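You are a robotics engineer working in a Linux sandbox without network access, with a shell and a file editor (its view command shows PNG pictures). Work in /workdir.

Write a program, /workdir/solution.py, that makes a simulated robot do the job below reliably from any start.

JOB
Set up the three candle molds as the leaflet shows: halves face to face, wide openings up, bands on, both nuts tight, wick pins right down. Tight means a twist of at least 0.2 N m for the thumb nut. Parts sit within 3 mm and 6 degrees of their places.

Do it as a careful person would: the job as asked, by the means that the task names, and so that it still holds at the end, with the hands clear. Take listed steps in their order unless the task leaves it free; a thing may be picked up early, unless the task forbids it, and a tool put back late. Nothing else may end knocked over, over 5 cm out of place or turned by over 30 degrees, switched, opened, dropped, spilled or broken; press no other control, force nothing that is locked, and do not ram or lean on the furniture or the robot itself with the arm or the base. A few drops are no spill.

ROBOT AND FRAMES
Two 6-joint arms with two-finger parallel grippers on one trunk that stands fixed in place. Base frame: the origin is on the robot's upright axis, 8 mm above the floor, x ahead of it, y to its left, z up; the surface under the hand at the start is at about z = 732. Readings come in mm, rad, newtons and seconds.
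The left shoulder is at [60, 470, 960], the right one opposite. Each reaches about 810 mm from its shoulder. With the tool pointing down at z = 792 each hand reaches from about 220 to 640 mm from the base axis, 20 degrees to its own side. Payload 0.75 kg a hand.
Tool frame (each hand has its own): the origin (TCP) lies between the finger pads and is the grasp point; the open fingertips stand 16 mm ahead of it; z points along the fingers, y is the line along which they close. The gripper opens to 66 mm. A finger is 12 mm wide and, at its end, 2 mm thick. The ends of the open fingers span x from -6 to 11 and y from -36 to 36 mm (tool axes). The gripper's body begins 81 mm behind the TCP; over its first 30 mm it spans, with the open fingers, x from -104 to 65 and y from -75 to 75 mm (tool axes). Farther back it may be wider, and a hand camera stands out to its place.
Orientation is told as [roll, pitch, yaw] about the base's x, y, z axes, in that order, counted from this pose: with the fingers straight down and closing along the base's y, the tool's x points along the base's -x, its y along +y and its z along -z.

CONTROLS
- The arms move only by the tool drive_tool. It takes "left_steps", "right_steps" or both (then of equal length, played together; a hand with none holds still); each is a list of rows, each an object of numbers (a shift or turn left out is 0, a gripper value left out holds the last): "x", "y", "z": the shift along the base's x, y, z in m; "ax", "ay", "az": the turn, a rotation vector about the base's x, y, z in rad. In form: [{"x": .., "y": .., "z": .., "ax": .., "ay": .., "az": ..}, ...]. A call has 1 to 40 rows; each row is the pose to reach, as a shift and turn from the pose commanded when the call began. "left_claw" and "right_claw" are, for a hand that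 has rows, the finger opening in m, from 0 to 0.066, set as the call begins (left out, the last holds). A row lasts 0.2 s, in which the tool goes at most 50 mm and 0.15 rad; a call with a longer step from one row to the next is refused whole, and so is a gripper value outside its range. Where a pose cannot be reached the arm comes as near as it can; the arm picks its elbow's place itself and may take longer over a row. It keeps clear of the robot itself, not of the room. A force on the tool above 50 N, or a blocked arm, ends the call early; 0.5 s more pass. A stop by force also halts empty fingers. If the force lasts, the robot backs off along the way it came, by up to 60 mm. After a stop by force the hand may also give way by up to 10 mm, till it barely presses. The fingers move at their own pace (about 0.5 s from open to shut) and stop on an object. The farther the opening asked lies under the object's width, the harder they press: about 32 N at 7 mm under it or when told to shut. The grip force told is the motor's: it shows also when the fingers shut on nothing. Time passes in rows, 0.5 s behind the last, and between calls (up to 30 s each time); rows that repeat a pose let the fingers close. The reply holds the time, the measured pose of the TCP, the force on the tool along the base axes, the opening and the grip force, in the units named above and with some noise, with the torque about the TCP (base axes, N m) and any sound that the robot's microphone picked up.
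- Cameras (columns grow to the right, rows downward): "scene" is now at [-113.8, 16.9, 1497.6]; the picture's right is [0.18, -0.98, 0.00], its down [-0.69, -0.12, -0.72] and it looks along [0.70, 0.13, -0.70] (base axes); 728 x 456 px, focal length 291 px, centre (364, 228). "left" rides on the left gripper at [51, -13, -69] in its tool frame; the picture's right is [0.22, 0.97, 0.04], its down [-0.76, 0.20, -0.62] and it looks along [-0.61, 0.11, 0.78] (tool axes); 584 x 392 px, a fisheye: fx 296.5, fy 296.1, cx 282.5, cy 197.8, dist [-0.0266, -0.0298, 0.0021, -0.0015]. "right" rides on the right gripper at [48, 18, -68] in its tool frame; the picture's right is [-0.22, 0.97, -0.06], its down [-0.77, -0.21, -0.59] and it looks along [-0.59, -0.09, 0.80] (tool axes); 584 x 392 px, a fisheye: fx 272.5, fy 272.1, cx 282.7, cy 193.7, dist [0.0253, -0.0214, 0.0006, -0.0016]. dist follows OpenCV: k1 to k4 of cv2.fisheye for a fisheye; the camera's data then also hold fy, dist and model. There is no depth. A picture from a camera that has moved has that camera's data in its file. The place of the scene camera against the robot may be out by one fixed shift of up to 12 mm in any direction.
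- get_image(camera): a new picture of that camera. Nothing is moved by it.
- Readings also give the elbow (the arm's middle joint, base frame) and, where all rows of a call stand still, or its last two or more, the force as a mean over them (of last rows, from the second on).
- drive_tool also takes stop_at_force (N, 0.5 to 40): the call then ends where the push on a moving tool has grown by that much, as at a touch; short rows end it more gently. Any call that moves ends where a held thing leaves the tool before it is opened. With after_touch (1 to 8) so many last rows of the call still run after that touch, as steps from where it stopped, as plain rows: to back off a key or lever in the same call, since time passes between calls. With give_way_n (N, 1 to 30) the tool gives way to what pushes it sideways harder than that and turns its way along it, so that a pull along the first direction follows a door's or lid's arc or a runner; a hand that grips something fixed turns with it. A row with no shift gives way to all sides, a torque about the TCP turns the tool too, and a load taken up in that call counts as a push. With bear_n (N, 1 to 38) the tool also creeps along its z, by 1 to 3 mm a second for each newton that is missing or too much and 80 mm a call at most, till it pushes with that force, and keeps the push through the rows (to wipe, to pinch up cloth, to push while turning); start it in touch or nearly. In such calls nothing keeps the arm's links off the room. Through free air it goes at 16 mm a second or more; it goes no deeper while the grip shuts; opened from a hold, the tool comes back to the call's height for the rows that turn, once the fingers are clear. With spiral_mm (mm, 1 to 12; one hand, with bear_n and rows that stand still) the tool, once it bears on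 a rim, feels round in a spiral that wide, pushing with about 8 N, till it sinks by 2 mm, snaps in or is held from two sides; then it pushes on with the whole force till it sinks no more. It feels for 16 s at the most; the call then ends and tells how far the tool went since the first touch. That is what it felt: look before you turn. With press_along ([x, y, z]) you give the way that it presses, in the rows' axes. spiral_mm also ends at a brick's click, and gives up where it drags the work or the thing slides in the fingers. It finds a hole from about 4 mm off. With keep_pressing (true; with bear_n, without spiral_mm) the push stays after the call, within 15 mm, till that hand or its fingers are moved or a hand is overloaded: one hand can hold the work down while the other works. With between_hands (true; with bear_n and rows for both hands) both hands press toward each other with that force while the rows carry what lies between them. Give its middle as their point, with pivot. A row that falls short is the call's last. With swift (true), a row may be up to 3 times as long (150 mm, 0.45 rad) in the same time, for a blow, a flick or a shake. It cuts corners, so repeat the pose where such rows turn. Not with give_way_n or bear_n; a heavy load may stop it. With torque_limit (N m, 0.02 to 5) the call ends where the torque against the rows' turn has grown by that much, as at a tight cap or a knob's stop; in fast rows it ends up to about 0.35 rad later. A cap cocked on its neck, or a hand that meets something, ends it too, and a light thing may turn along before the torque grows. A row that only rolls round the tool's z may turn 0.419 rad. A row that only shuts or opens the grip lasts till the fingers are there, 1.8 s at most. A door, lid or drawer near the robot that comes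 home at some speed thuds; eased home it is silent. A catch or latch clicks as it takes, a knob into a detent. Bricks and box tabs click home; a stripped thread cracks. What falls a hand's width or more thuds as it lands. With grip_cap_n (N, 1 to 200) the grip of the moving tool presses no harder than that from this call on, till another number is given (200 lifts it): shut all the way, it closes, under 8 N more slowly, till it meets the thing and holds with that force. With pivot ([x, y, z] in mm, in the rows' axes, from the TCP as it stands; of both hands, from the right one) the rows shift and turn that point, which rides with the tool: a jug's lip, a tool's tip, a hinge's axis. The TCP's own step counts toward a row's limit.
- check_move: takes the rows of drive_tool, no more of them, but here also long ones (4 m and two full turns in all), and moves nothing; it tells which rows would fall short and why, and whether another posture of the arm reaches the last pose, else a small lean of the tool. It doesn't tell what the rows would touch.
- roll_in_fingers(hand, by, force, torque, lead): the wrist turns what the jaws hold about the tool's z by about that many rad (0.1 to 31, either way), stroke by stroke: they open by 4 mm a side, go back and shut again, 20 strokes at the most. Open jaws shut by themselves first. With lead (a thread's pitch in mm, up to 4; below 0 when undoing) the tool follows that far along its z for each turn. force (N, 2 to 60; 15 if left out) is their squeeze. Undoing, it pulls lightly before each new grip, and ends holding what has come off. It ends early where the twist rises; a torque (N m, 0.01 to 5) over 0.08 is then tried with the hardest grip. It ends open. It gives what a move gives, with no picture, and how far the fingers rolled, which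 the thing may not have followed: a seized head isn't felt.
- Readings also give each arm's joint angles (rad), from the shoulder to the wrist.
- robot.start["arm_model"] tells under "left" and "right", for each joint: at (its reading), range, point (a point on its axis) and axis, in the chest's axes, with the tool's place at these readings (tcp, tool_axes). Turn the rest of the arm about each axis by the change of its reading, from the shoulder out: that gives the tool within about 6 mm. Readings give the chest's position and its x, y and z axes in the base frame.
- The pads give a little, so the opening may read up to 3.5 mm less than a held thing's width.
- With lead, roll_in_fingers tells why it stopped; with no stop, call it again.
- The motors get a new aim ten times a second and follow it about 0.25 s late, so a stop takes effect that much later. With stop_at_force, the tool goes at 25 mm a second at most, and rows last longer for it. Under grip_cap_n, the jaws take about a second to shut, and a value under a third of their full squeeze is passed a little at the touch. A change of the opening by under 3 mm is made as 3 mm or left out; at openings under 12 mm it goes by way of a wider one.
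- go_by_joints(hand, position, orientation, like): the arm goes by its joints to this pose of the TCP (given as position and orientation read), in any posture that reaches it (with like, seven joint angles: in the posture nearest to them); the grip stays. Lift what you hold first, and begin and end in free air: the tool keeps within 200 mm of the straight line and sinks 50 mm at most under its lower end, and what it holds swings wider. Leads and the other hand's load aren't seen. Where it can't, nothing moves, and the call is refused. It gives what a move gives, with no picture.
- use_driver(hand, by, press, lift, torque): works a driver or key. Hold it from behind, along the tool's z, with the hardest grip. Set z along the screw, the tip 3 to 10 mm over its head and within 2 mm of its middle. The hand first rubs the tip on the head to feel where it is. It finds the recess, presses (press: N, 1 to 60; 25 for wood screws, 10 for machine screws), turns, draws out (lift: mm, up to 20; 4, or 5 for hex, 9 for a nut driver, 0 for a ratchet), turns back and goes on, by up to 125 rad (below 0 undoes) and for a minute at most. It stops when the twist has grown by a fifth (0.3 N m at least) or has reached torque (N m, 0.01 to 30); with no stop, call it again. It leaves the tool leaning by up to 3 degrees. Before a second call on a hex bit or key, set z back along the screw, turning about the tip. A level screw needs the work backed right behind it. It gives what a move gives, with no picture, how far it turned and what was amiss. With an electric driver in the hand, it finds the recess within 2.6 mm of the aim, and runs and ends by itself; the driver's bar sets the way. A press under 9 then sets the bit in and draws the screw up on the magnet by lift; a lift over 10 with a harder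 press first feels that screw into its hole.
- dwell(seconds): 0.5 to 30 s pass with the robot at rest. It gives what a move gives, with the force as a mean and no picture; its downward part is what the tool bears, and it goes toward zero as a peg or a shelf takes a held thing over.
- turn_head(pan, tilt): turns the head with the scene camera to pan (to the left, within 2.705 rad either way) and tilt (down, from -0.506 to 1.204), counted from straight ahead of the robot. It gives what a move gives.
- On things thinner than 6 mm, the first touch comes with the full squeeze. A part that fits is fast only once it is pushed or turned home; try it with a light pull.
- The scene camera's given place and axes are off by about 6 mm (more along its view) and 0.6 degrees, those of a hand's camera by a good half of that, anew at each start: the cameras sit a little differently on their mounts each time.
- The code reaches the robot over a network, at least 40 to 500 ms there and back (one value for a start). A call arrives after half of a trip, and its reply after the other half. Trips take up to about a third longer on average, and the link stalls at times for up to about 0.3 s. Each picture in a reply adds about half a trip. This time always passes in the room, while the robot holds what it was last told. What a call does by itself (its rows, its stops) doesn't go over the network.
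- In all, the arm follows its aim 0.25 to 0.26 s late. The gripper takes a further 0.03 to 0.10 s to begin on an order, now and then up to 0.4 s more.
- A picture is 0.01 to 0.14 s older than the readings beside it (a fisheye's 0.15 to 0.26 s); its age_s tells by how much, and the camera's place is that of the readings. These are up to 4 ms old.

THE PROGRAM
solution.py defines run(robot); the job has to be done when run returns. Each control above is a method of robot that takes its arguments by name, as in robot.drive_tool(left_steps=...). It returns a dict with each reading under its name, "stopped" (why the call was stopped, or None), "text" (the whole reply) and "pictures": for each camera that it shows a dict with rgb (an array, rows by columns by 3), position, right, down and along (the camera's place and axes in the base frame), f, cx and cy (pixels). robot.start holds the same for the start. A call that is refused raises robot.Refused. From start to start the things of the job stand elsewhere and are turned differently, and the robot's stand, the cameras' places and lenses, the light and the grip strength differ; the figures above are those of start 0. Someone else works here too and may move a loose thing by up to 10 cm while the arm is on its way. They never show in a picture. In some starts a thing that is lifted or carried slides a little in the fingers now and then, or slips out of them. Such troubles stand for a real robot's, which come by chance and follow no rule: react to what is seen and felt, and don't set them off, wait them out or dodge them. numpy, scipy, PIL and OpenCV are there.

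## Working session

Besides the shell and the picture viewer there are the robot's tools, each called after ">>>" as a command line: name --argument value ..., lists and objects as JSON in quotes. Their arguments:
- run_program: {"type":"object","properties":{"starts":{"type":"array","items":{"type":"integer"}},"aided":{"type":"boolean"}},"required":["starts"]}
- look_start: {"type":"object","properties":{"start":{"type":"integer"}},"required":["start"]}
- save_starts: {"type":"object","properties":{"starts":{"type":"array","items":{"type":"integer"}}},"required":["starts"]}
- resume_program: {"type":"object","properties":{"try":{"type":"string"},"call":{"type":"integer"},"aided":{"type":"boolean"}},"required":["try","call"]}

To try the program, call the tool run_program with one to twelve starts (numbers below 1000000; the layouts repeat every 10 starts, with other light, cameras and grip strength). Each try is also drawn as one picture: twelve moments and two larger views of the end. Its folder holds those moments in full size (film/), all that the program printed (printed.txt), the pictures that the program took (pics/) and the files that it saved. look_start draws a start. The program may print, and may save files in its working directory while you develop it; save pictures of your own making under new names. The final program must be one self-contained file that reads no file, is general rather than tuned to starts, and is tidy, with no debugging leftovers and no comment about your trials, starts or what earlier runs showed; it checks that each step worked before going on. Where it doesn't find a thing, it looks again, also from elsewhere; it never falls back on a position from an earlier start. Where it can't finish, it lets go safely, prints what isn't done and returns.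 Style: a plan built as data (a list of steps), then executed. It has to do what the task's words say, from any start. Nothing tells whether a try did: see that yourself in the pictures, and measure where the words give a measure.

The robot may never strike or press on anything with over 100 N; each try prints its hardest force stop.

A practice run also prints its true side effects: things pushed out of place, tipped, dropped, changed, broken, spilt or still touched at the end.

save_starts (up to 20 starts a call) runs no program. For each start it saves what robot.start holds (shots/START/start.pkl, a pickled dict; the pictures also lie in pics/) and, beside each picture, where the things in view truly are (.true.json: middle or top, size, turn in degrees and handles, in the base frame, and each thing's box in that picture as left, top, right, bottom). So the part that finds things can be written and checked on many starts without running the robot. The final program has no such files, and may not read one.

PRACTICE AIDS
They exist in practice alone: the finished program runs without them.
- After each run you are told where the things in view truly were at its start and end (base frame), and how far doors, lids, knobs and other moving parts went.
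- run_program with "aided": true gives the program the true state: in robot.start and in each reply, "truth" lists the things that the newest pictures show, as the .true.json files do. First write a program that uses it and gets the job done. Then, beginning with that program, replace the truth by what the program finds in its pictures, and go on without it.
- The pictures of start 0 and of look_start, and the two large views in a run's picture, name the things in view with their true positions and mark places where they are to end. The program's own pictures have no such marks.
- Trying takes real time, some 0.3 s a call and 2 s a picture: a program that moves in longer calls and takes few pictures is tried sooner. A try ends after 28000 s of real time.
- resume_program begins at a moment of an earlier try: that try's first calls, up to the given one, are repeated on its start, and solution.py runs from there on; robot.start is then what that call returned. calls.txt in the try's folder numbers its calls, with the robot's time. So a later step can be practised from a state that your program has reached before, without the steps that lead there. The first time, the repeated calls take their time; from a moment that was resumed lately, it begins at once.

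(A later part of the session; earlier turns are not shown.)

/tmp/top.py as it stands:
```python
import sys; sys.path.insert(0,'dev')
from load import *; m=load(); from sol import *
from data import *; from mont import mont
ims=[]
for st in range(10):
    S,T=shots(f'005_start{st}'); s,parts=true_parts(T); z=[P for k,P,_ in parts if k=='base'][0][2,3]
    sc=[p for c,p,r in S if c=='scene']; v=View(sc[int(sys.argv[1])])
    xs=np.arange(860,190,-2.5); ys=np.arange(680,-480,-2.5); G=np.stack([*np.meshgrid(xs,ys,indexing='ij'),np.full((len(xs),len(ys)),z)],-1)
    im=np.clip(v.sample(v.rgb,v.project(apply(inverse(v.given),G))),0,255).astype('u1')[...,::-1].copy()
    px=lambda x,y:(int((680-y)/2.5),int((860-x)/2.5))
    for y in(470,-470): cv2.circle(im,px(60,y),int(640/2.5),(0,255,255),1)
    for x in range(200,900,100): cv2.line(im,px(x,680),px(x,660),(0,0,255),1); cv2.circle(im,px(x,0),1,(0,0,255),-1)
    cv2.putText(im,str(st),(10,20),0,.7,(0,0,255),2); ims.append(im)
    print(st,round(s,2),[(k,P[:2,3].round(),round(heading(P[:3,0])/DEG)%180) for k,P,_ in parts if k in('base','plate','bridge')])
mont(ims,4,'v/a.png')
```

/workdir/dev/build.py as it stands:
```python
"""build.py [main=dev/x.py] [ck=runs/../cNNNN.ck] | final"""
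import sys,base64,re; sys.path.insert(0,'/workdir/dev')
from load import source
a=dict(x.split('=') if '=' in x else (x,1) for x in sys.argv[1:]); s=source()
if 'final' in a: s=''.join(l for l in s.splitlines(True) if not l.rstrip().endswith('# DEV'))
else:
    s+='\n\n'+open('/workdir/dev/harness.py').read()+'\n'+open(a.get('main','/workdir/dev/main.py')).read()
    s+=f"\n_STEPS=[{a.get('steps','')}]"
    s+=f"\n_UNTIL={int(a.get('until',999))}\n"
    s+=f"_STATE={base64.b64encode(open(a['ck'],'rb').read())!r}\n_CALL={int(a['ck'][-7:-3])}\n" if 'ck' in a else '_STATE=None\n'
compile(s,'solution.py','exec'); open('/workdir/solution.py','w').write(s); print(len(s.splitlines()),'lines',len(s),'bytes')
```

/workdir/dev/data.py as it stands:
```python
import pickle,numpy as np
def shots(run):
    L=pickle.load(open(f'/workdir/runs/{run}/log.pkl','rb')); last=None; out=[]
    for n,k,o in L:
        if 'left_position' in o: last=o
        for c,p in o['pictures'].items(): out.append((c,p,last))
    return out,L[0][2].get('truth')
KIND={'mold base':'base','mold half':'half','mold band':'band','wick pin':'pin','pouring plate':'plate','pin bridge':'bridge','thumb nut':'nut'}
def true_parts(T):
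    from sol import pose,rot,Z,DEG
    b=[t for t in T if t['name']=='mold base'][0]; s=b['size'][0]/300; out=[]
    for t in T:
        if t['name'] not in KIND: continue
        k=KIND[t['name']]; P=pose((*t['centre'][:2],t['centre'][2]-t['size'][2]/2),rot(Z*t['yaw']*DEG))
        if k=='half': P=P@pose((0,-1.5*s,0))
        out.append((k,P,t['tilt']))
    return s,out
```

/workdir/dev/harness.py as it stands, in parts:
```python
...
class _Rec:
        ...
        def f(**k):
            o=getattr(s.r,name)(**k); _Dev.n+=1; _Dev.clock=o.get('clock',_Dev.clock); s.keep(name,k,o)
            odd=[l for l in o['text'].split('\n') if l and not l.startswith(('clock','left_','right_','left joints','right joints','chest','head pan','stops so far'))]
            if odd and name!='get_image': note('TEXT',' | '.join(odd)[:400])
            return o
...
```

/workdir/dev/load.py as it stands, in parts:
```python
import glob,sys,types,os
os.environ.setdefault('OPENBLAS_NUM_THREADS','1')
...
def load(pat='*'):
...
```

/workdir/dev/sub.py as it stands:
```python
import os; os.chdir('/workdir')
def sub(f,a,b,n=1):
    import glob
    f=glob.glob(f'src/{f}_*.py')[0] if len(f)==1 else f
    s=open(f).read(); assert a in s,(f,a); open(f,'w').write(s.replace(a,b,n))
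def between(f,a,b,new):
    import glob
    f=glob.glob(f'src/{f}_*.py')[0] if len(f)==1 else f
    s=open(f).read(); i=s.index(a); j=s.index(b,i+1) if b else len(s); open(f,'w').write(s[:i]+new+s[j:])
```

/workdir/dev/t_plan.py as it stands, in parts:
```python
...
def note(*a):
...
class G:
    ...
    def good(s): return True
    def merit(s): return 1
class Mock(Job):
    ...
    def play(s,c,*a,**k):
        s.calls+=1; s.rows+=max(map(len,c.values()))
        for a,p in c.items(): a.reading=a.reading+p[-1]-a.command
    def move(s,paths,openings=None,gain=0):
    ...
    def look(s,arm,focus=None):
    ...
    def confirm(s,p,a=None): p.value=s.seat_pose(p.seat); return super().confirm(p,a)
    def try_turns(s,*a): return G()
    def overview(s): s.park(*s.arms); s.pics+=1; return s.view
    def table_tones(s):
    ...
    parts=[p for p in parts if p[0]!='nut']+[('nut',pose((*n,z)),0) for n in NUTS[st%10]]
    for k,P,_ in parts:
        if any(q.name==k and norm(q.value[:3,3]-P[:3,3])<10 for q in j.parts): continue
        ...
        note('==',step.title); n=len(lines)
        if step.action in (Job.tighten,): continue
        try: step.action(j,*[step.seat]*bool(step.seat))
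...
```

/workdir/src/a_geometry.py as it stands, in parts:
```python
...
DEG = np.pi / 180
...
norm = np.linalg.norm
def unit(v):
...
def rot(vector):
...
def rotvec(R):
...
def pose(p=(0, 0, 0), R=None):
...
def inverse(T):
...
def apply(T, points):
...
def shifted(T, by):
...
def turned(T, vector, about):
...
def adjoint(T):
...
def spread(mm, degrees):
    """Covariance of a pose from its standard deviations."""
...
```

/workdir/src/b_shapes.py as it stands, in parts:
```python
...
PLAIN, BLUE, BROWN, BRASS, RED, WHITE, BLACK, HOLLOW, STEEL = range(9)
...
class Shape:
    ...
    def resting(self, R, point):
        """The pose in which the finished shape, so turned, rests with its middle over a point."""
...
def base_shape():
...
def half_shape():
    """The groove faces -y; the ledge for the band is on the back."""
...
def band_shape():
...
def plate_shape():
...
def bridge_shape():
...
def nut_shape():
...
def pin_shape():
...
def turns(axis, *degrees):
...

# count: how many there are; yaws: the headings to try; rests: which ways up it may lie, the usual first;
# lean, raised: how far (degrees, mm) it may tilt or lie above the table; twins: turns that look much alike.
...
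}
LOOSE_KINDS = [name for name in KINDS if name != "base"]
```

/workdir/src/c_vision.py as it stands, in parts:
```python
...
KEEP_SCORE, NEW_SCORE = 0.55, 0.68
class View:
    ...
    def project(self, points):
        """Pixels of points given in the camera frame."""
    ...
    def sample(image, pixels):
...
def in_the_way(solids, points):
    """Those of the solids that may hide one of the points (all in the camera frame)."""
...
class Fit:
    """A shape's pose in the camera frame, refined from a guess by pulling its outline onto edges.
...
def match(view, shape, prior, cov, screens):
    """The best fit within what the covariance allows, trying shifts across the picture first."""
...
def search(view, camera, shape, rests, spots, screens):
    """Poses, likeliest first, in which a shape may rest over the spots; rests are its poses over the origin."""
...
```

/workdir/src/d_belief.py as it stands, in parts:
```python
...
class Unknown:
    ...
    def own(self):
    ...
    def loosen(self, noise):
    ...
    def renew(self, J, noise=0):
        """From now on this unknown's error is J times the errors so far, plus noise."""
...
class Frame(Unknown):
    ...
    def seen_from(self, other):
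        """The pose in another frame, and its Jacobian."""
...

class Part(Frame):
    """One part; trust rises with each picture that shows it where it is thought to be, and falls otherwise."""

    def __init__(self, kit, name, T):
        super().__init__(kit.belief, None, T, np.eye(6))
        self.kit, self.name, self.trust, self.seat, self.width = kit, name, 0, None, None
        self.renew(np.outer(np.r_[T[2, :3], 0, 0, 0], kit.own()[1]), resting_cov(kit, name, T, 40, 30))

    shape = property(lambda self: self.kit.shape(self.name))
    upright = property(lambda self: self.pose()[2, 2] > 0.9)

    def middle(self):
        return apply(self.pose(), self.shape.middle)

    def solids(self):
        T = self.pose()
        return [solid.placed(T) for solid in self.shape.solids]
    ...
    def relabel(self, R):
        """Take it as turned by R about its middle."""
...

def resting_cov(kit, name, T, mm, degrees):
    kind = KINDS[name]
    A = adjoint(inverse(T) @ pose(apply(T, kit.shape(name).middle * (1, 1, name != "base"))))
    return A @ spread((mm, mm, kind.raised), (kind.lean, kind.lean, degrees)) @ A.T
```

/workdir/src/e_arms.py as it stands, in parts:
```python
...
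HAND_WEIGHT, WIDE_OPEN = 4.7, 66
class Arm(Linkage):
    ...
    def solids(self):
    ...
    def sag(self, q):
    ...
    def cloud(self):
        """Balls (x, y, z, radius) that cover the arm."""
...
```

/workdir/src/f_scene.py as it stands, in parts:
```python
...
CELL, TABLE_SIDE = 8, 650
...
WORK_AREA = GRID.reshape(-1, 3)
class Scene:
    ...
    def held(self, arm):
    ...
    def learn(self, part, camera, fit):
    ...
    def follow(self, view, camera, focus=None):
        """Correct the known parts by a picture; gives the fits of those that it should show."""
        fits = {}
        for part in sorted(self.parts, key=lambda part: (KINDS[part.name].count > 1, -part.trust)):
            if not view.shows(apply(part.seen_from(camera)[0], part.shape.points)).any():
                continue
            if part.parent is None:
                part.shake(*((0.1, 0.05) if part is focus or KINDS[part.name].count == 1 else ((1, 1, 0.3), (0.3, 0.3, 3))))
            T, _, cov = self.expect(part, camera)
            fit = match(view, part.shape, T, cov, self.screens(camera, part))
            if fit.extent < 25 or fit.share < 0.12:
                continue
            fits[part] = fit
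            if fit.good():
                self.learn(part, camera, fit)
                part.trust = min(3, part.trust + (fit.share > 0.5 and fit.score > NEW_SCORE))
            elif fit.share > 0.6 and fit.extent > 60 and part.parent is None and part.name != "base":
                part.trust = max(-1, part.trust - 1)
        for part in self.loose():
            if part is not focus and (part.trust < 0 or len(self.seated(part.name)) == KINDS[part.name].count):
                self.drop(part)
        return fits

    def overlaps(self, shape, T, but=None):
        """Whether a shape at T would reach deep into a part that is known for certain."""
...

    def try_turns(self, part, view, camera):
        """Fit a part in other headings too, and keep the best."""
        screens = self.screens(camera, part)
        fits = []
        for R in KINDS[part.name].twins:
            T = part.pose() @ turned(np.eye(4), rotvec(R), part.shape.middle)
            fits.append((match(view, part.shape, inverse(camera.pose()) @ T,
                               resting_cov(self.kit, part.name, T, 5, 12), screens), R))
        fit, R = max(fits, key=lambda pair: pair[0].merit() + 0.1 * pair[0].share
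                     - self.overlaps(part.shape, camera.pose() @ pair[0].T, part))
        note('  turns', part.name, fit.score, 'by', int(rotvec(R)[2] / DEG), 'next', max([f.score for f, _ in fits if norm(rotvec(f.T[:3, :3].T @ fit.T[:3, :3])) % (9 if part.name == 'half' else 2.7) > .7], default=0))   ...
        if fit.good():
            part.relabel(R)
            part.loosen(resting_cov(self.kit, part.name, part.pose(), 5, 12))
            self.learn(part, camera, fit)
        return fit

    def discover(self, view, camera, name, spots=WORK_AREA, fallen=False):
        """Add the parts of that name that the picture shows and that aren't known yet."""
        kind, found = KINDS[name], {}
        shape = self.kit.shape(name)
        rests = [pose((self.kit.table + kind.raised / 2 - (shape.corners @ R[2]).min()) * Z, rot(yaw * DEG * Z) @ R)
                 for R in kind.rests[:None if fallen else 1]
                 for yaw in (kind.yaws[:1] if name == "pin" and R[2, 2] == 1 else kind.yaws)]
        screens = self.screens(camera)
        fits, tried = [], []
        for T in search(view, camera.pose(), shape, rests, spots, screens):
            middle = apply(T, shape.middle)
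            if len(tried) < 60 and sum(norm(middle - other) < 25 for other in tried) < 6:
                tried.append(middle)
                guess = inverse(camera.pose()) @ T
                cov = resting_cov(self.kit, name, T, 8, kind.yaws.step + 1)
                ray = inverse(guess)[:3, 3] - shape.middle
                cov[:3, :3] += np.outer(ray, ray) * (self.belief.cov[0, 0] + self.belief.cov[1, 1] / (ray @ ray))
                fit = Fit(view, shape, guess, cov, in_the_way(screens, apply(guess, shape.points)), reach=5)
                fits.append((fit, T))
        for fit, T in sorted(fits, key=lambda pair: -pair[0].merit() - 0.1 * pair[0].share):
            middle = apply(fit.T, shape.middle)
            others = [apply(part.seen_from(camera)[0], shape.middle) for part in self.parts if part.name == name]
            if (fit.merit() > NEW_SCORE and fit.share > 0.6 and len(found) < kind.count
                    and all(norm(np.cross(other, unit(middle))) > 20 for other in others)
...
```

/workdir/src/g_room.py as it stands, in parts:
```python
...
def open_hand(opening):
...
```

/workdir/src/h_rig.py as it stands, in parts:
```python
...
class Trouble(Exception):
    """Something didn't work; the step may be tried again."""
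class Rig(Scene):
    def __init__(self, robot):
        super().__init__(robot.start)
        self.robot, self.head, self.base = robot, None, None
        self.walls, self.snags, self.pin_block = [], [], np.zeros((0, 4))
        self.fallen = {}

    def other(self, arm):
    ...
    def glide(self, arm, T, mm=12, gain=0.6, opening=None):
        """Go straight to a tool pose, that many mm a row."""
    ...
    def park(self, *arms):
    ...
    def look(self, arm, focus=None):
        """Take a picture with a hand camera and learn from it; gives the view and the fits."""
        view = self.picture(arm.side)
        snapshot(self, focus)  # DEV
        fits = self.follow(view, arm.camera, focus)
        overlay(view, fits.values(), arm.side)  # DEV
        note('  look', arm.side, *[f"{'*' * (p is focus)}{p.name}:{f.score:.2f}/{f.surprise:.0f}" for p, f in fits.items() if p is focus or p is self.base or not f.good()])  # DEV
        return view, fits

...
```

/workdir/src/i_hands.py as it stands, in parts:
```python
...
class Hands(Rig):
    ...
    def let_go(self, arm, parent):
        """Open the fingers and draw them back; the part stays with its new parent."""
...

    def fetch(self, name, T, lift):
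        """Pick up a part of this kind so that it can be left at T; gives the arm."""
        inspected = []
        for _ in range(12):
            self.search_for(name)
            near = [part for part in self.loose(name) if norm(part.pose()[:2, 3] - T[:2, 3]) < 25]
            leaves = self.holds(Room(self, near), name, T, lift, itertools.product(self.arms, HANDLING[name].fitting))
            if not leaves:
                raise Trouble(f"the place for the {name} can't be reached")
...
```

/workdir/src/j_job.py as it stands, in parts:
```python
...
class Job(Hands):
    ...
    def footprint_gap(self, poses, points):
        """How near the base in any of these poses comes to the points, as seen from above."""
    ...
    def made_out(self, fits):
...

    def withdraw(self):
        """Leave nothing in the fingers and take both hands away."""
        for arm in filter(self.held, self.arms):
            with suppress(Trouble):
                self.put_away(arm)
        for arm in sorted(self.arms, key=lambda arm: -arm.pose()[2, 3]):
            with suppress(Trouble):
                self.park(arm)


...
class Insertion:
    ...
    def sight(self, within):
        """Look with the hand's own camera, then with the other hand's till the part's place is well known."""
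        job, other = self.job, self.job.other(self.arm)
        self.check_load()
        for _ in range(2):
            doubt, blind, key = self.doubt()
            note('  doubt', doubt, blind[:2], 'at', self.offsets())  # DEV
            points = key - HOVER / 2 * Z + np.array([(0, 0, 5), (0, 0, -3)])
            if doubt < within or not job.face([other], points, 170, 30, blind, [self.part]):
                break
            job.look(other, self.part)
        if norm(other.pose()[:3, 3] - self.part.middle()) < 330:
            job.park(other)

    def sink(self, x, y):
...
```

```bash
cd /workdir && python3 dev/top.py 1
```

```text
0 0.96 [('base', array([582.,  75.]), 88), ('plate', array([440.,  36.]), 85), ('bridge', array([372.,  61.]), 84)]
1 1.0 [('base', array([636.,  99.]), 89), ('plate', array([479., 130.]), 70), ('bridge', array([420., 158.]), 63)]
2 1.02 [('base', array([549.,  -9.]), 94), ('plate', array([456.,  26.]), 105), ('bridge', array([ 364., -127.]), 80)]
3 1.02 [('base', array([568.,  20.]), 94), ('plate', array([490., -15.]), 98), ('bridge', array([327., 113.]), 80)]
4 1.0 [('base', array([533., 200.]), 96), ('plate', array([417., 182.]), 75), ('bridge', array([296.,  60.]), 109)]
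5 0.94 [('base', array([546.,  66.]), 87), ('plate', array([462.,  55.]), 89), ('bridge', array([317.,  20.]), 95)]
6 1.01 [('base', array([579., 121.]), 76), ('plate', array([451., 104.]), 106), ('bridge', array([349.,  27.]), 82)]
7 1.07 [('base', array([592., 153.]), 79), ('plate', array([472., 160.]), 92), ('bridge', array([400., 128.]), 100)]
8 1.03 [('base', array([635.,  86.]), 90), ('plate', array([485.,  82.]), 97), ('bridge', array([364., -50.]), 94)]
9 0.99 [('base', array([578.,  53.]), 89), ('plate', array([482.,  22.]), 94), ('bridge', array([392.,  42.]), 98)]
```

View /workdir/v/a.png

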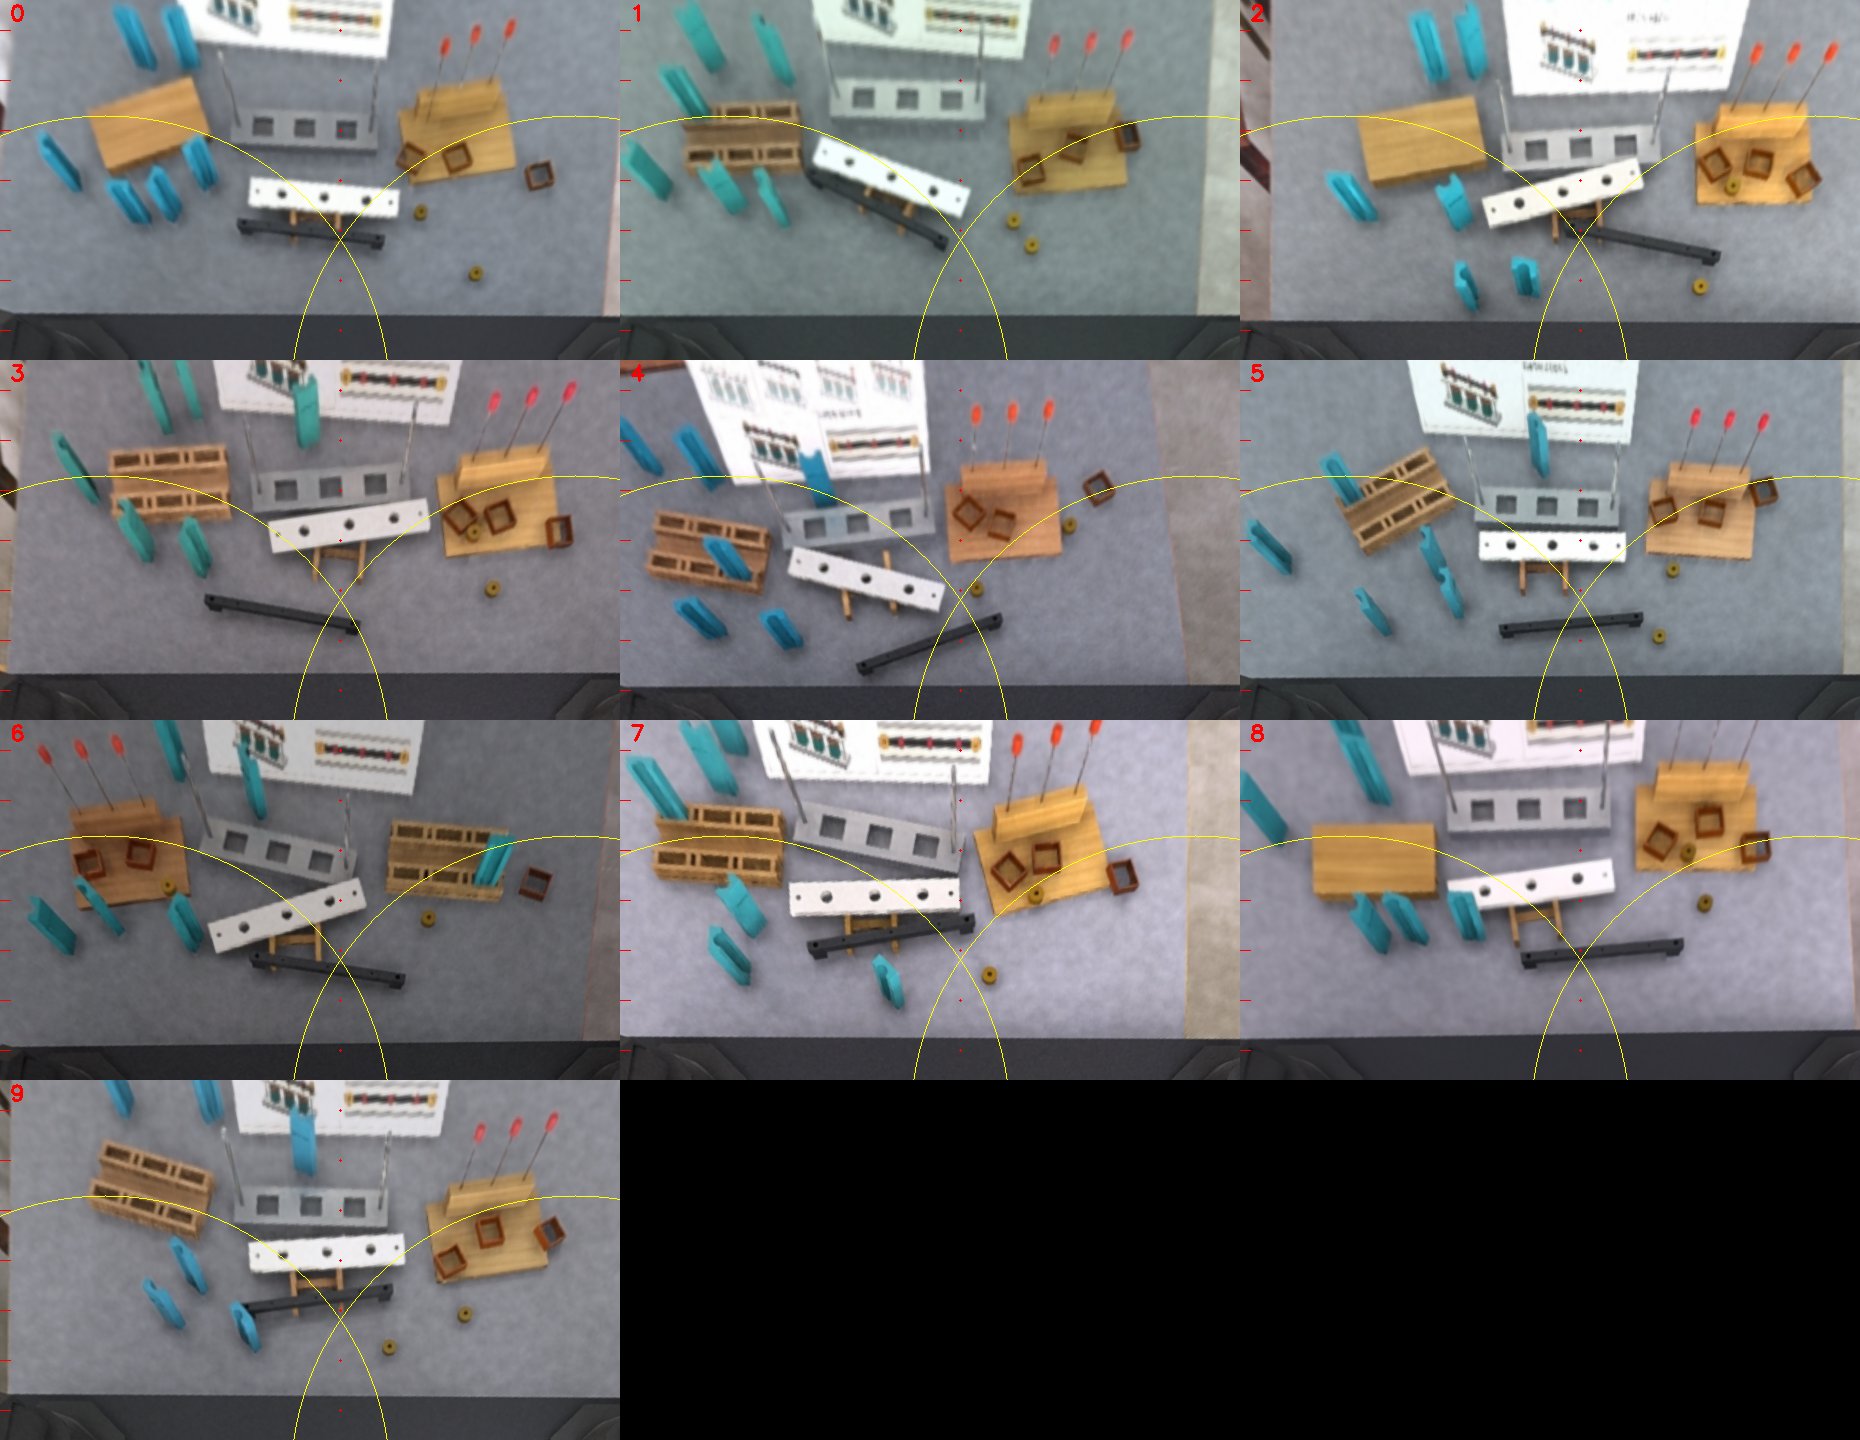

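```bash
cd /workdir && python3 dev/truth.py 6 16; python3 dev/summ.py 021 14
```

```text
== 6
  mold band [50.0, 46.0, 14.0]: [564, 494, 765] -76 ; [583, 392, 765] -100 ; [521, -383, 757] -110 ; 
  mold base [302.0, 72.0, 149.0]: [579, 121, 824] -104 ; 
  mold half [42.0, 22.0, 91.0]: [455, 451, 795] -137 ; [421, 292, 795] -24 ; [519, -278, 803] -95 ; [418, 542, 795] 173 ; [683, 165, 795] 31 ; [762, 317, 795] -13 ; 
  pin bridge [302.0, 16.0, 26.0]: [349, 27, 767] -98 2; 
  pouring plate [302.0, 52.0, 8.0]: [451, 104, 775] 106 ; 
  thumb nut [28.0, 28.0, 14.0]: [453, -172, 757] -177 ; [517, 337, 765] -20 ; 
  wick pin [15.0, 15.0, 139.0]: [635, 426, 827] -83 2; [642, 366, 827] -83 2; 
== 16
  mold band [50.0, 46.0, 14.0]: [564, 494, 765] -76 ; [583, 393, 765] -100 ; [521, -382, 757] -110 ; 
  mold base [302.0, 72.0, 149.0]: [579, 121, 824] -104 ; 
  mold half [42.0, 22.0, 91.0]: [455, 452, 795] -137 ; [421, 292, 795] -24 ; [519, -277, 803] -95 ; [418, 542, 795] 173 ; [683, 166, 795] 31 ; [762, 318, 795] -12 ; 
  pin bridge [302.0, 16.0, 26.0]: [349, 27, 767] -98 2; 
  pouring plate [302.0, 52.0, 8.0]: [451, 104, 775] 106 ; 
  thumb nut [28.0, 28.0, 14.0]: [453, -172, 757] -177 ; [517, 337, 765] -20 ; 
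  wick pin [15.0, 15.0, 139.0]: [635, 426, 827] -83 2; [642, 366, 827] -83 2; 
021_start21 467 1292s ===== returned cpu 154 | 0 1R 1 2L 2L 2L 2L2 3L 4L 5L 6L3 7LL 7L 7 7 7
     59 156s TEXT stopped in row 3 (right hand): the arm was blocked; the commanded pose is now the measured one
     62 162s SETBACK a move ended early: stopped in row 3 (right hand): the arm was blocked; the commanded pose is now the measured one
     113 310s SETBACK the half has slipped out
     133 374s SETBACK the fingers missed the half
     145 421s SETBACK the half isn't where it was
     334 850s TEXT heard: thud | stopped in row 6 (left hand): the held thing left the tool; the commanded pose is now the measured one
     334 850s SETBACK a move ended early: stopped in row 6 (left hand): the held thing left the tool; the commanded pose is now the measured one
     334 850s SETBACK the half has slipped out
     371 957s TEXT stopped in row 18 (left hand): the held thing left the tool; the commanded pose is now the measured one
     371 957s SETBACK a move ended early: stopped in row 18 (left hand): the held thing left the tool; the commanded pose is now the measured one
     371 957s SETBACK the half has slipped out
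     412 1084s turns half 0.99 by 100 next 0.96
     415 1099s SETBACK the half can't be reached
     439 1186s turns half 0.98 by 0 next 0.96
021_start22 468 1451s ===== returned cpu 118 | 0 1LL 2L 2L 3L 4L 5LL 6L 6L 7L 7 7 7 7 7 7
     102 274s TEXT heard: thud | stopped in row 17 (left hand): the held thing left the tool; the commanded pose is now the measured one
     102 274s SETBACK a move ended early: stopped in row 17 (left hand): the held thing left the tool; the commanded pose is now the measured one
     102 274s SETBACK the half has slipped out
     246 656s TEXT left hand short: row 15 (row 15: the arm would meet the robot's body; short by 7.0 mm and 0.017 rad)
     246 656s SETBACK a move ended early: out of reach
     317 849s SETBACK the half can't be reached
     339 934s turns half 0.96 by 0 next 0.93
     342 950s SETBACK the half can't be reached
     364 1035s turns half 0.95 by 0 next 0.92
     367 1050s SETBACK the half can't be reached
     389 1136s turns half 0.96 by 0 next 0.94
     392 1150s SETBACK the half can't be reached
     415 1236s turns half 0.96 by 0 next 0.92
     418 1251s SETBACK the half can't be reached
021_start24 45 107s ===== returned cpu 34 | 0
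     25 72s TEXT left hand short: row 5 (row 5: the arm would meet the robot's body; short by 20.0 mm and 0.087 rad)
     25 72s SETBACK a move ended early: out of reach
     28 78s TEXT left hand short: row 9 (row 9: the arm would meet the robot's body; short by 7.0 mm and 0.105 rad)
     28 78s SETBACK a move ended early: out of reach
     31 82s TEXT left hand short: row 2 (row 2: the arm would meet the robot's body; short by 5.0 mm and 0.07 rad)
     31 82s SETBACK a move ended early: out of reach
     34 86s TEXT left hand short: row 2 (row 2: the arm would meet the robot's body; short by 6.0 mm and 0.087 rad)
     34 86s SETBACK a move ended early: out of reach
     37 90s TEXT left hand short: row 2 (row 2: the arm would meet the robot's body; short by 5.0 mm and 0.087 rad)
     37 90s SETBACK a move ended early: out of reach
     40 94s TEXT left hand short: row 2 (row 2: the arm would meet the robot's body; short by 5.0 mm and 0.087 rad)
     40 94s SETBACK a move ended early: out of reach
     43 98s TEXT left hand short: row 2 (row 2: the arm would meet the robot's body; short by 5.0 mm and 0.07 rad)
     43 98s SETBACK a move ended early: out of reach
021_start26 448 1256s ===== returned cpu 126 | 0 1L 1 1 2L 3L2 4R 5L2 6L3 7 7 7 7 7 7 7
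     58 150s TEXT stopped in row 3 (right hand): the arm was blocked; the commanded pose is now the measured one
     61 156s SETBACK a move ended early: stopped in row 3 (right hand): the arm was blocked; the commanded pose is now the measured one
     87 217s TEXT stopped in row 4 (right hand): the arm was blocked; the commanded pose is now the measured one
     90 224s SETBACK a move ended early: stopped in row 4 (right hand): the arm was blocked; the commanded pose is now the measured one
     191 467s sits half [3.2 -0.0 -1.3 3.2 -0.3 -1.6] [-0.0 0.3 -0.4]
     301 718s sits half [-0.9 -2.3 -0.6 -0.9 -2.5 -0.5] [1.2 -0.1 -0.2]
     305 731s SETBACK the half can't be reached
     328 818s SETBACK the half can't be reached
     351 905s SETBACK the half can't be reached
     375 993s SETBACK the half can't be reached
     399 1080s SETBACK the half can't be reached
     423 1167s SETBACK the half can't be reached
     447 1254s SETBACK the half can't be reached
```

```bash
cd /workdir && cat > /tmp/e1.py <<'EOF'
import sys; sys.path.insert(0,'dev')
from sub import sub,between
between('b','# count: how many there are','LOOSE_KINDS','''# count: how many there are; yaws: the headings to try; rests: which ways up it may lie, from upright to upside down;
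# lean, raised: how far (degrees, mm) it may tilt or lie above the table; twins: turns that look much alike.
Kind = namedtuple("Kind", "shape count yaws rests lean raised twins")
AS_IS, FLIPS = turns(X, 0), turns(X, 180) + turns(Y, 180)
KINDS = {
    "plate": Kind(plate_shape(), 1, range(0, 180, 3), AS_IS, 2, 20, AS_IS),
    "bridge": Kind(bridge_shape(), 1, range(0, 180, 3), turns(X, 0, 90, -90, 180), 2, 10, AS_IS),
    "base": Kind(base_shape(), 1, range(0, 180, 3), AS_IS, 0.1, 0.2, AS_IS),
    "half": Kind(half_shape(), 6, range(0, 360, 20), turns(X, 0, 90, -90) + turns(Y, 90, -90, 180), 2, 8,
                 turns(Z, *range(0, 360, 20)) + FLIPS),
    "pin": Kind(pin_shape(), 3, range(0, 360, 10), turns(X, 0, 87), 3, 15, AS_IS),
    "nut": Kind(nut_shape(), 2, range(0, 360, 20), turns(X, 0, 90, 180), 4, 10, AS_IS),
    "band": Kind(band_shape(), 3, range(0, 180, 10), turns(X, 0, 90) + turns(Y, 90), 6, 10,
                 turns(Z, *range(0, 180, 30))),
}
''')
between('d','class Part(Frame):','    shape = property','''class Part(Frame):
    """One part; trust rises with each close picture that shows it where it is thought to be, and falls otherwise."""

    def __init__(self, kit, name, T, fallen=False):
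        super().__init__(kit.belief, None, T, np.eye(6))
        self.kit, self.name, self.trust, self.seat, self.width = kit, name, 0, None, None
        self.renew(np.outer(np.r_[T[2, :3], 0, 0, 0], kit.own()[1]), resting_cov(kit, name, T, 40, 30, fallen))

''')
between('d','def resting_cov',None,'''def resting_cov(kit, name, T, mm, degrees, fallen=False):
    """How far a part that rests about at T may lie from there; one that fell may lean on something."""
    lean, raised = (12, 20) if fallen and name != "base" else (KINDS[name].lean, KINDS[name].raised)
    A = adjoint(inverse(T) @ pose(apply(T, kit.shape(name).middle * (1, 1, name != "base"))))
    return A @ spread((mm, mm, raised), (lean, lean, degrees)) @ A.T
''')
sub('f','part.trust + (fit.share > 0.5 and fit.score > NEW_SCORE))','part.trust + (fit.share > 0.5 and fit.score > NEW_SCORE and bool(camera.parent)))')
between('f','    def try_turns',None,'''    def try_turns(self, part, view, camera):
        """Fit a part turned in other ways too, and keep the best."""
        screens, fallen, fits = self.screens(camera, part), not part.upright, []
        for R in KINDS[part.name].twins:
            T = part.pose() @ turned(np.eye(4), rotvec(R), part.shape.middle)
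            fits.append((match(view, part.shape, inverse(camera.pose()) @ T,
                               resting_cov(self.kit, part.name, T, 5, 12, fallen), screens), R))
        fit, R = max(fits, key=lambda pair: pair[0].merit() + 0.1 * pair[0].share
                     - self.overlaps(part.shape, camera.pose() @ pair[0].T, part))
        note('  turns', part.name, fit.score, 'by', int(norm(rotvec(R)) / DEG) * int(R[2, 2]), 'next', max([f.score for f, _ in fits if norm(rotvec(f.T[:3, :3].T @ fit.T[:3, :3])) % (9 if part.name == 'half' else 2.7) > .7], default=0))  # DEV
        if fit.good():
            part.relabel(R)
            part.loosen(resting_cov(self.kit, part.name, part.pose(), 5, 12, fallen))
            self.learn(part, camera, fit)
        return fit

    def plausible(self, view, camera, name, fit):
        """Whether a fit may be a part that isn't known yet: on the table, by itself, and of the right colour."""
        shape = self.kit.shape(name)
        middle = apply(fit.T, shape.middle)
        x, y, _ = apply(camera.pose(), middle)
        others = [apply(part.seen_from(camera)[0], shape.middle) for part in self.parts if part.name == name]
        inside = apply(fit.T, np.linspace(shape.solids[0].centre, shape.solids[0].corners, 6)[:-1])
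        redness = np.median(view.sample(view.tones, view.project(inside))[..., 0]) - np.median(view.tones[..., 0])
        return (WORK_AREA[0, 0] - 20 < x < WORK_AREA[-1, 0] + 20 and abs(y - self.middle) < TABLE_SIDE
                and all(norm(np.cross(other, unit(middle))) > 20 for other in others)
                and not (shape.look in (BLACK, WHITE) and redness > 0.07)
                and not self.overlaps(shape, camera.pose() @ fit.T))

    def discover(self, view, camera, name, spots=WORK_AREA, fallen=False):
        """Add the parts of that name that the picture shows and that aren't known yet."""
        kind, found = KINDS[name], {}
        shape = self.kit.shape(name)
        rests = [shape.resting(rot(yaw * DEG * Z) @ R, (self.kit.table + kind.raised / 2) * Z)
                 for R in kind.rests[:None if fallen else 1]
                 for yaw in (kind.yaws[:1] if name in ("pin", "nut") and abs(R[2, 2]) > 0.9 else kind.yaws)]
        screens = self.screens(camera)
        fits, tried = [], []
        for T in search(view, camera.pose(), shape, rests, spots, screens):
            middle = apply(T, shape.middle)
            if len(tried) < 60 and sum(norm(middle - other) < 25 for other in tried) < 6 + 10 * fallen:
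                tried.append(middle)
                guess = inverse(camera.pose()) @ T
                cov = resting_cov(self.kit, name, T, 8, kind.yaws.step + 1, fallen)
                ray = inverse(guess)[:3, 3] - shape.middle
                depth = self.belief.cov[1, 1] + fallen * 20 ** 2
                cov[:3, :3] += np.outer(ray, ray) * (self.belief.cov[0, 0] + depth / (ray @ ray))
                near = in_the_way(screens, apply(guess, shape.points))
                fits.append((Fit(view, shape, guess, cov, near, reach=5 + 3 * fallen), T))
        for fit, T in sorted(fits, key=lambda pair: -pair[0].merit() - 0.1 * pair[0].share - 0.02 * pair[1][2, 2]):
            if (fit.merit() > NEW_SCORE and fit.share > 0.6 and len(found) < kind.count
                    and self.plausible(view, camera, name, fit)):
                part = Part(self.kit, name, T, fallen)
                part.trust = 1
                self.parts.append(part)
                self.learn(part, camera, fit)
                found[part] = fit
                note('  found', name, part.middle(), fit.score, 'up', part.pose()[2, :3])  # DEV
        return found
''')
sub('h','''        self.fallen = {}
''','''        self.fallen, self.fits = {}, {}
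''')
sub('h','''        fits = self.follow(view, arm.camera, focus)
''','''        fits = self.fits = self.follow(view, arm.camera, focus)
''')
sub('j','''            job.look(other, self.part)
        if norm''','''            job.look(other, self.part)
        if job.base in job.fits and not job.made_out(job.fits):
            raise Trouble("the base isn't where it was")
        if norm''')
between('j','    def withdraw(self):','        for arm in sorted(self.arms','''    def withdraw(self):
        """Leave nothing in the fingers and take both hands away."""
        for way_out in (self.put_away, self.put_anyhow):
            for arm in filter(self.held, self.arms):
                with suppress(Trouble):
                    way_out(arm)
''')
sub('i','''    def fetch(self''','''    def put_anyhow(self, arm):
        """Lower the held part, as it hangs, onto the table beside the robot."""
        self.park(arm)
        lowest = min(open_hand(WIDE_OPEN).lowest(arm.pose()), self.held(arm).cloud()[:, 2].min())
        self.glide(arm, shifted(arm.pose(), (self.kit.table + 3 - lowest) * Z))
        self.let_go(arm, None)

    def fetch(self''')
sub('dev/t_plan.py',"if step.action in (Job.tighten,): continue","if step.action in (Job.tighten,Job.touch_down,Job.run_down): continue")
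sub('dev/t_plan.py',"    def try_turns(s,*a): return G()","    def try_turns(s,*a): return G()\n    def discover(s,*a,**k): return {}")
sub('dev/t_plan.py',"    for k,P,_ in parts:","    if st%10==6: parts+=[('pin',shifted([P for k,P,_ in parts if k=='pin'][0],(-7,60,0)),0)]\n    for k,P,_ in parts:")
EOF
python3 /tmp/e1.py && python3 dev/build.py until=2 && (timeout 550 python3 dev/t_plan.py 6 7 0 > /tmp/a.txt 2>&1 & timeout 550 python3 dev/t_plan.py 8 9 1 > /tmp/b.txt 2>&1; wait); cat /tmp/a.txt /tmp/b.txt; cat dev/main.py
```

```text
2440 lines 119772 bytes
6 17 cpu 23 sim 112 pics 13  L1.00 FAIL[stand the left rear half in the base: there is no clear way for the hand]
7 17 cpu 19 sim 144 pics 17  FAIL[bring the base within reach: the base isn't where it was put]
0 17 cpu 89 sim 976 pics 108   L.93 L1.00 L.60 L.56 L.56 L.90+L.56 R.62 R1.00 R.58 L.90 L1.00!! R1.00+L.31 R1.00 R.47 R.53 R.53
8 17 cpu 98 sim 1061 pics 119   L.96 L1.00 L.60! L.65 L.56 L.80+L.65 R.60 R.94 R.45+R.64 L.93 R.08+R1.00 R.90+L.85 R.48 R.51 R.62 R.53
9 17 cpu 76 sim 1103 pics 130  L.95+R1.00 L.93 L.95 L.60 L.31+L.67 L.60+L.71 L.09+L.67 R.60 R1.00 R.38 L.79 L1.00 R.84+L.98 R1.00 R.50 R.57 R.57
1 17 cpu 103 sim 1007 pics 113   L.94 L1.00 L.60 L.64 L.64 L.43 R.62 R1.00 R.88+R.66 L.95 L1.00 L.42+L1.00 R1.00 R.49 R.59 R.59
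def _main(robot,job): pass
```

```bash
cd /workdir && (timeout 550 python3 dev/t_plan.py -v 6 > /tmp/a.txt 2>&1 & timeout 550 python3 dev/t_plan.py -v 7 > /tmp/b.txt 2>&1; wait); cut -c1-330 /tmp/a.txt | head -30; cut -c1-300 /tmp/b.txt | head -30
```

```text
== find the parts
leaflet [[ 700.9 -148.7]
 [ 753.   275.9]]
== bring the base within reach
  lifting place 14 [0. 0. 0. 0. 0. 0.] []
pick bridge [349.   27.  767.1] left rating 1.00 lean 0.00 width 16.11 camera below
put down bridge [448.  616.  749.5]
  lifting place 14 [0. 0. 0. 0. 0. 0.] []
  tilt 10.00 top 30
  stud grip left 0.84 ([0.79, 0.01, -0.62], 118.0)
  stud grip right 0.86 ([0.42, 0.76, -0.5], 118.0)
== stand the left rear half in the base
pick half [455.  451.  794.8] left rating 0.95 lean 32.00 width 42.28 camera below
  route merit -19.84 left [-16.7 189.6 739.2] [473.9 430.7 872.8] [ 290. -500. 1040.] 0 0 230 -112.73 0 -5.26 15 23 8
6 17 cpu 23 sim 112 pics 13  L1.00 FAIL[stand the left rear half in the base: there is no clear way for the hand]
leaves [('l', 0.98, 32, -90, 'b'), ('l', 1.0, 40, -90, 'b'), ('l', 1.0, 32, -90, 'a'), ('l', 0.94, 25, -90, 'a'), ('l', 1.0, 40, -90, 'a'), ('l', 1.0, 0, 0, 'b'), ('l', 0.59, 25, -90, 'b'), ('l', 1.0, 15, 180, 'a'), ('l', 1.0, 15, 180, 'b'), ('l', 1.0, 15, 0, 'a'), ('l', 1.0, 15, 180, 'a'), ('l', 1.0, 15, 180, 'b'), ('r', 1.0, 1
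[455.  451.  794.8] -137.0 [('l', 1.0, 25, -90, 'b'), ('l', 1.0, 25, 90, 'b'), ('l', 1.0, 32, -90, 'b'), ('l', 1.0, 15, -90, 'b'), ('l', 1.0, 15, 90, 'b'), ('l', 1.0, 40, -90, 'b'), ('l', 0.95, 32, 90, 'b'), ('l', 1.0, 0, 0, 'b'), ('l', 1.0, 0, 0, 'b'), ('l', 1.0, 25, -90, 'a'), ('l', 1.0, 25, 90, 'a'), ('l', 1.0, 32, -90, 'a'),
[421.  292.  794.8] -24.0 [('l', 1.0, 25, -90, 'b'), ('l', 1.0, 25, 90, 'b'), ('l', 1.0, 32, -90, 'b'), ('l', 1.0, 32, 90, 'b'), ('l', 1.0, 15, -90, 'b'), ('l', 1.0, 15, 90, 'b'), ('l', 1.0, 40, -90, 'b'), ('l', 1.0, 40, 90, 'b'), ('l', 1.0, 55, 90, 'a'), ('l', 1.0, 55, 90, 'b'), ('l', 1.0, 0, 0, 'b'), ('l', 1.0, 0, 0, 'b'), ('l
[ 519.  -278.   802.8] -95.0 [('r', 1.0, 25, 90, 'b'), ('r', 1.0, 32, 90, 'b'), ('r', 1.0, 15, -90, 'b'), ('r', 1.0, 15, 90, 'b'), ('r', 1.0, 40, 90, 'b'), ('r', 1.0, 55, 90, 'a'), ('r', 1.0, 55, 90, 'b'), ('r', 1.0, 0, 0, 'b'), ('r', 1.0, 0, 0, 'b'), ('r', 1.0, 68, 90, 'b'), ('r', 1.0, 25, 90, 'a'), ('r', 1.0, 32, 90, 'a'), ('r
[418.  542.  794.8] 173.0 [('l', 1.0, 25, -90, 'b'), ('l', 1.0, 25, 90, 'b'), ('l', 1.0, 32, 90, 'b'), ('l', 1.0, 15, -90, 'b'), ('l', 1.0, 15, 90, 'b'), ('l', 0.96, 32, -90, 'b'), ('l', 1.0, 40, 90, 'b'), ('l', 1.0, 55, 90, 'a'), ('l', 1.0, 55, 90, 'b'), ('l', 1.0, 0, 0, 'b'), ('l', 1.0, 0, 0, 'b'), ('l', 1.0, 68, 90, 'b'), ('l
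[683.  165.  794.8] 31.0 [('l', 0.85, 55, -90, 'a'), ('l', 0.85, 55, -90, 'b'), ('l', 0.78, 68, -90, 'b'), ('l', 0.62, 40, -90, 'b'), ('l', 0.69, 40, -90, 'a'), ('l', 0.47, 80, -90, 'b'), ('l', 0.61, 68, -66, 'b'), ('l', 0.73, 68, -45, 'b'), ('l', 0.53, 50, -12, 'a'), ('l', 0.51, 50, -12, 'b'), ('l', 0.44, 55, -44, 'b'), ('l', 0
[762.  317.  794.8] -12.999999999999998 [('l', 0.21, 35, 12, 'b'), ('l', 0.18, 35, 12, 'a')]
== find the parts
leaflet [[724.3 -63. ]
 [738.9 353. ]]
== bring the base within reach
  lifting place 14 [0. 0. 0. 0. 0. 0.] []
pick half [295.  128.  795.8] left rating 0.95 lean 15.00 width 45.08 camera below
put down half [318.5 624.5 747.5]
  lifting place 14 [0. 0. 0. 0. 0. 0.] []
pick nut [348. -58. 755.] right rating 1.00 lean 0.00 width 30.05 camera below
put down nut [ 336.  -280.   747.5]
  lifting place 14 [0. 0. 0. 0. 0. 0.] []
  tilt 15.00 top 155.87
  stud grip left 0.91 ([0.86, 0.06, -0.5], 118.0)
  stud grip right 0.66 ([0.58, 0.2, -0.79], 118.0)
  route merit -19.44 left [ 87.6 271.  768.3] [ 290.  500. 1040.] [ -33.4 -565.8  859.2] 0 0 230 -86.16 0 -5.16 13 14 2
7 17 cpu 19 sim 144 pics 17  FAIL[bring the base within reach: the base isn't where it was put]
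Traceback (most recent call last):
  File "/workdir/dev/t_plan.py", line 66, in <module>
    seat=step.seat; n=seat.name
                      ^^^^^^^^^
AttributeError: 'NoneType' object has no attribute 'name'
```

```bash
cd /workdir && python3 dev/truth.py 7 && cat > /tmp/e2.py <<'EOF'
import sys; sys.path.insert(0,'dev')
from sub import sub,between
sub('dev/t_plan.py',"for a,p in c.items(): a.reading=a.reading+p[-1]-a.command","for a,p in c.items(): a.reading=p[-1]-a.sag(p[-1])")
EOF
python3 /tmp/e2.py; (timeout 550 python3 dev/t_plan.py 6 > /tmp/a.txt 2>&1 & timeout 550 python3 dev/t_plan.py 7 > /tmp/b.txt 2>&1; wait); cat /tmp/a.txt /tmp/b.txt
```

```text
== 7
  mold band [53.0, 49.0, 15.0]: [532, -97, 763] 43 ; [558, -170, 763] 94 ; [525, -319, 760] 20 10; 
  mold base [322.0, 77.0, 159.0]: [592, 153, 827] -101 ; 
  mold half [45.0, 24.0, 97.0]: [703, 459, 796] 76 ; [341, 423, 796] -3 ; [295, 128, 796] -135 ; [634, 543, 804] -94 ; [780, 437, 796] 80 ; [432, 398, 796] 142 ; 
  pin bridge [322.0, 17.0, 28.0]: [400, 128, 768] 100 ; 
  pouring plate [322.0, 56.0, 9.0]: [472, 160, 773] 92 ; 
  thumb nut [30.0, 30.0, 15.0]: [484, -149, 763] 142 ; 
  wick pin [16.0, 16.0, 148.0]: [612, -89, 830] -75 2; [628, -151, 830] -75 2; [645, -213, 830] -75 2; 
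6 17 cpu 72 sim 993 pics 110  L1.00 L.95 L1.00 R.60 L.63 L.39 L.11+L.63 R.61 L.71 L.17 L.94 L1.00!! L1.00 R1.00 L.59 L.59 L.52
7 17 cpu 58 sim 1033 pics 115  L.95+R1.00 L.96 L1.00 L.60!! L.70 L.68 L.39 R.61 R.61 R.35 L.99 L1.00 R.90+L1.00 R1.00 R.48 R.67 R.62
```

```bash
cd /workdir && cat > /tmp/e2.py <<'EOF'
import sys; sys.path.insert(0,'dev')
from sub import sub,between
sub('j',"if self.footprint_gap(stops, part.cloud()) < 25])","if self.footprint_gap(between(start, goal, 9), part.cloud()) < 25])")
EOF
python3 /tmp/e2.py; python3 dev/build.py until=2
```

```text
2440 lines 119790 bytes
```

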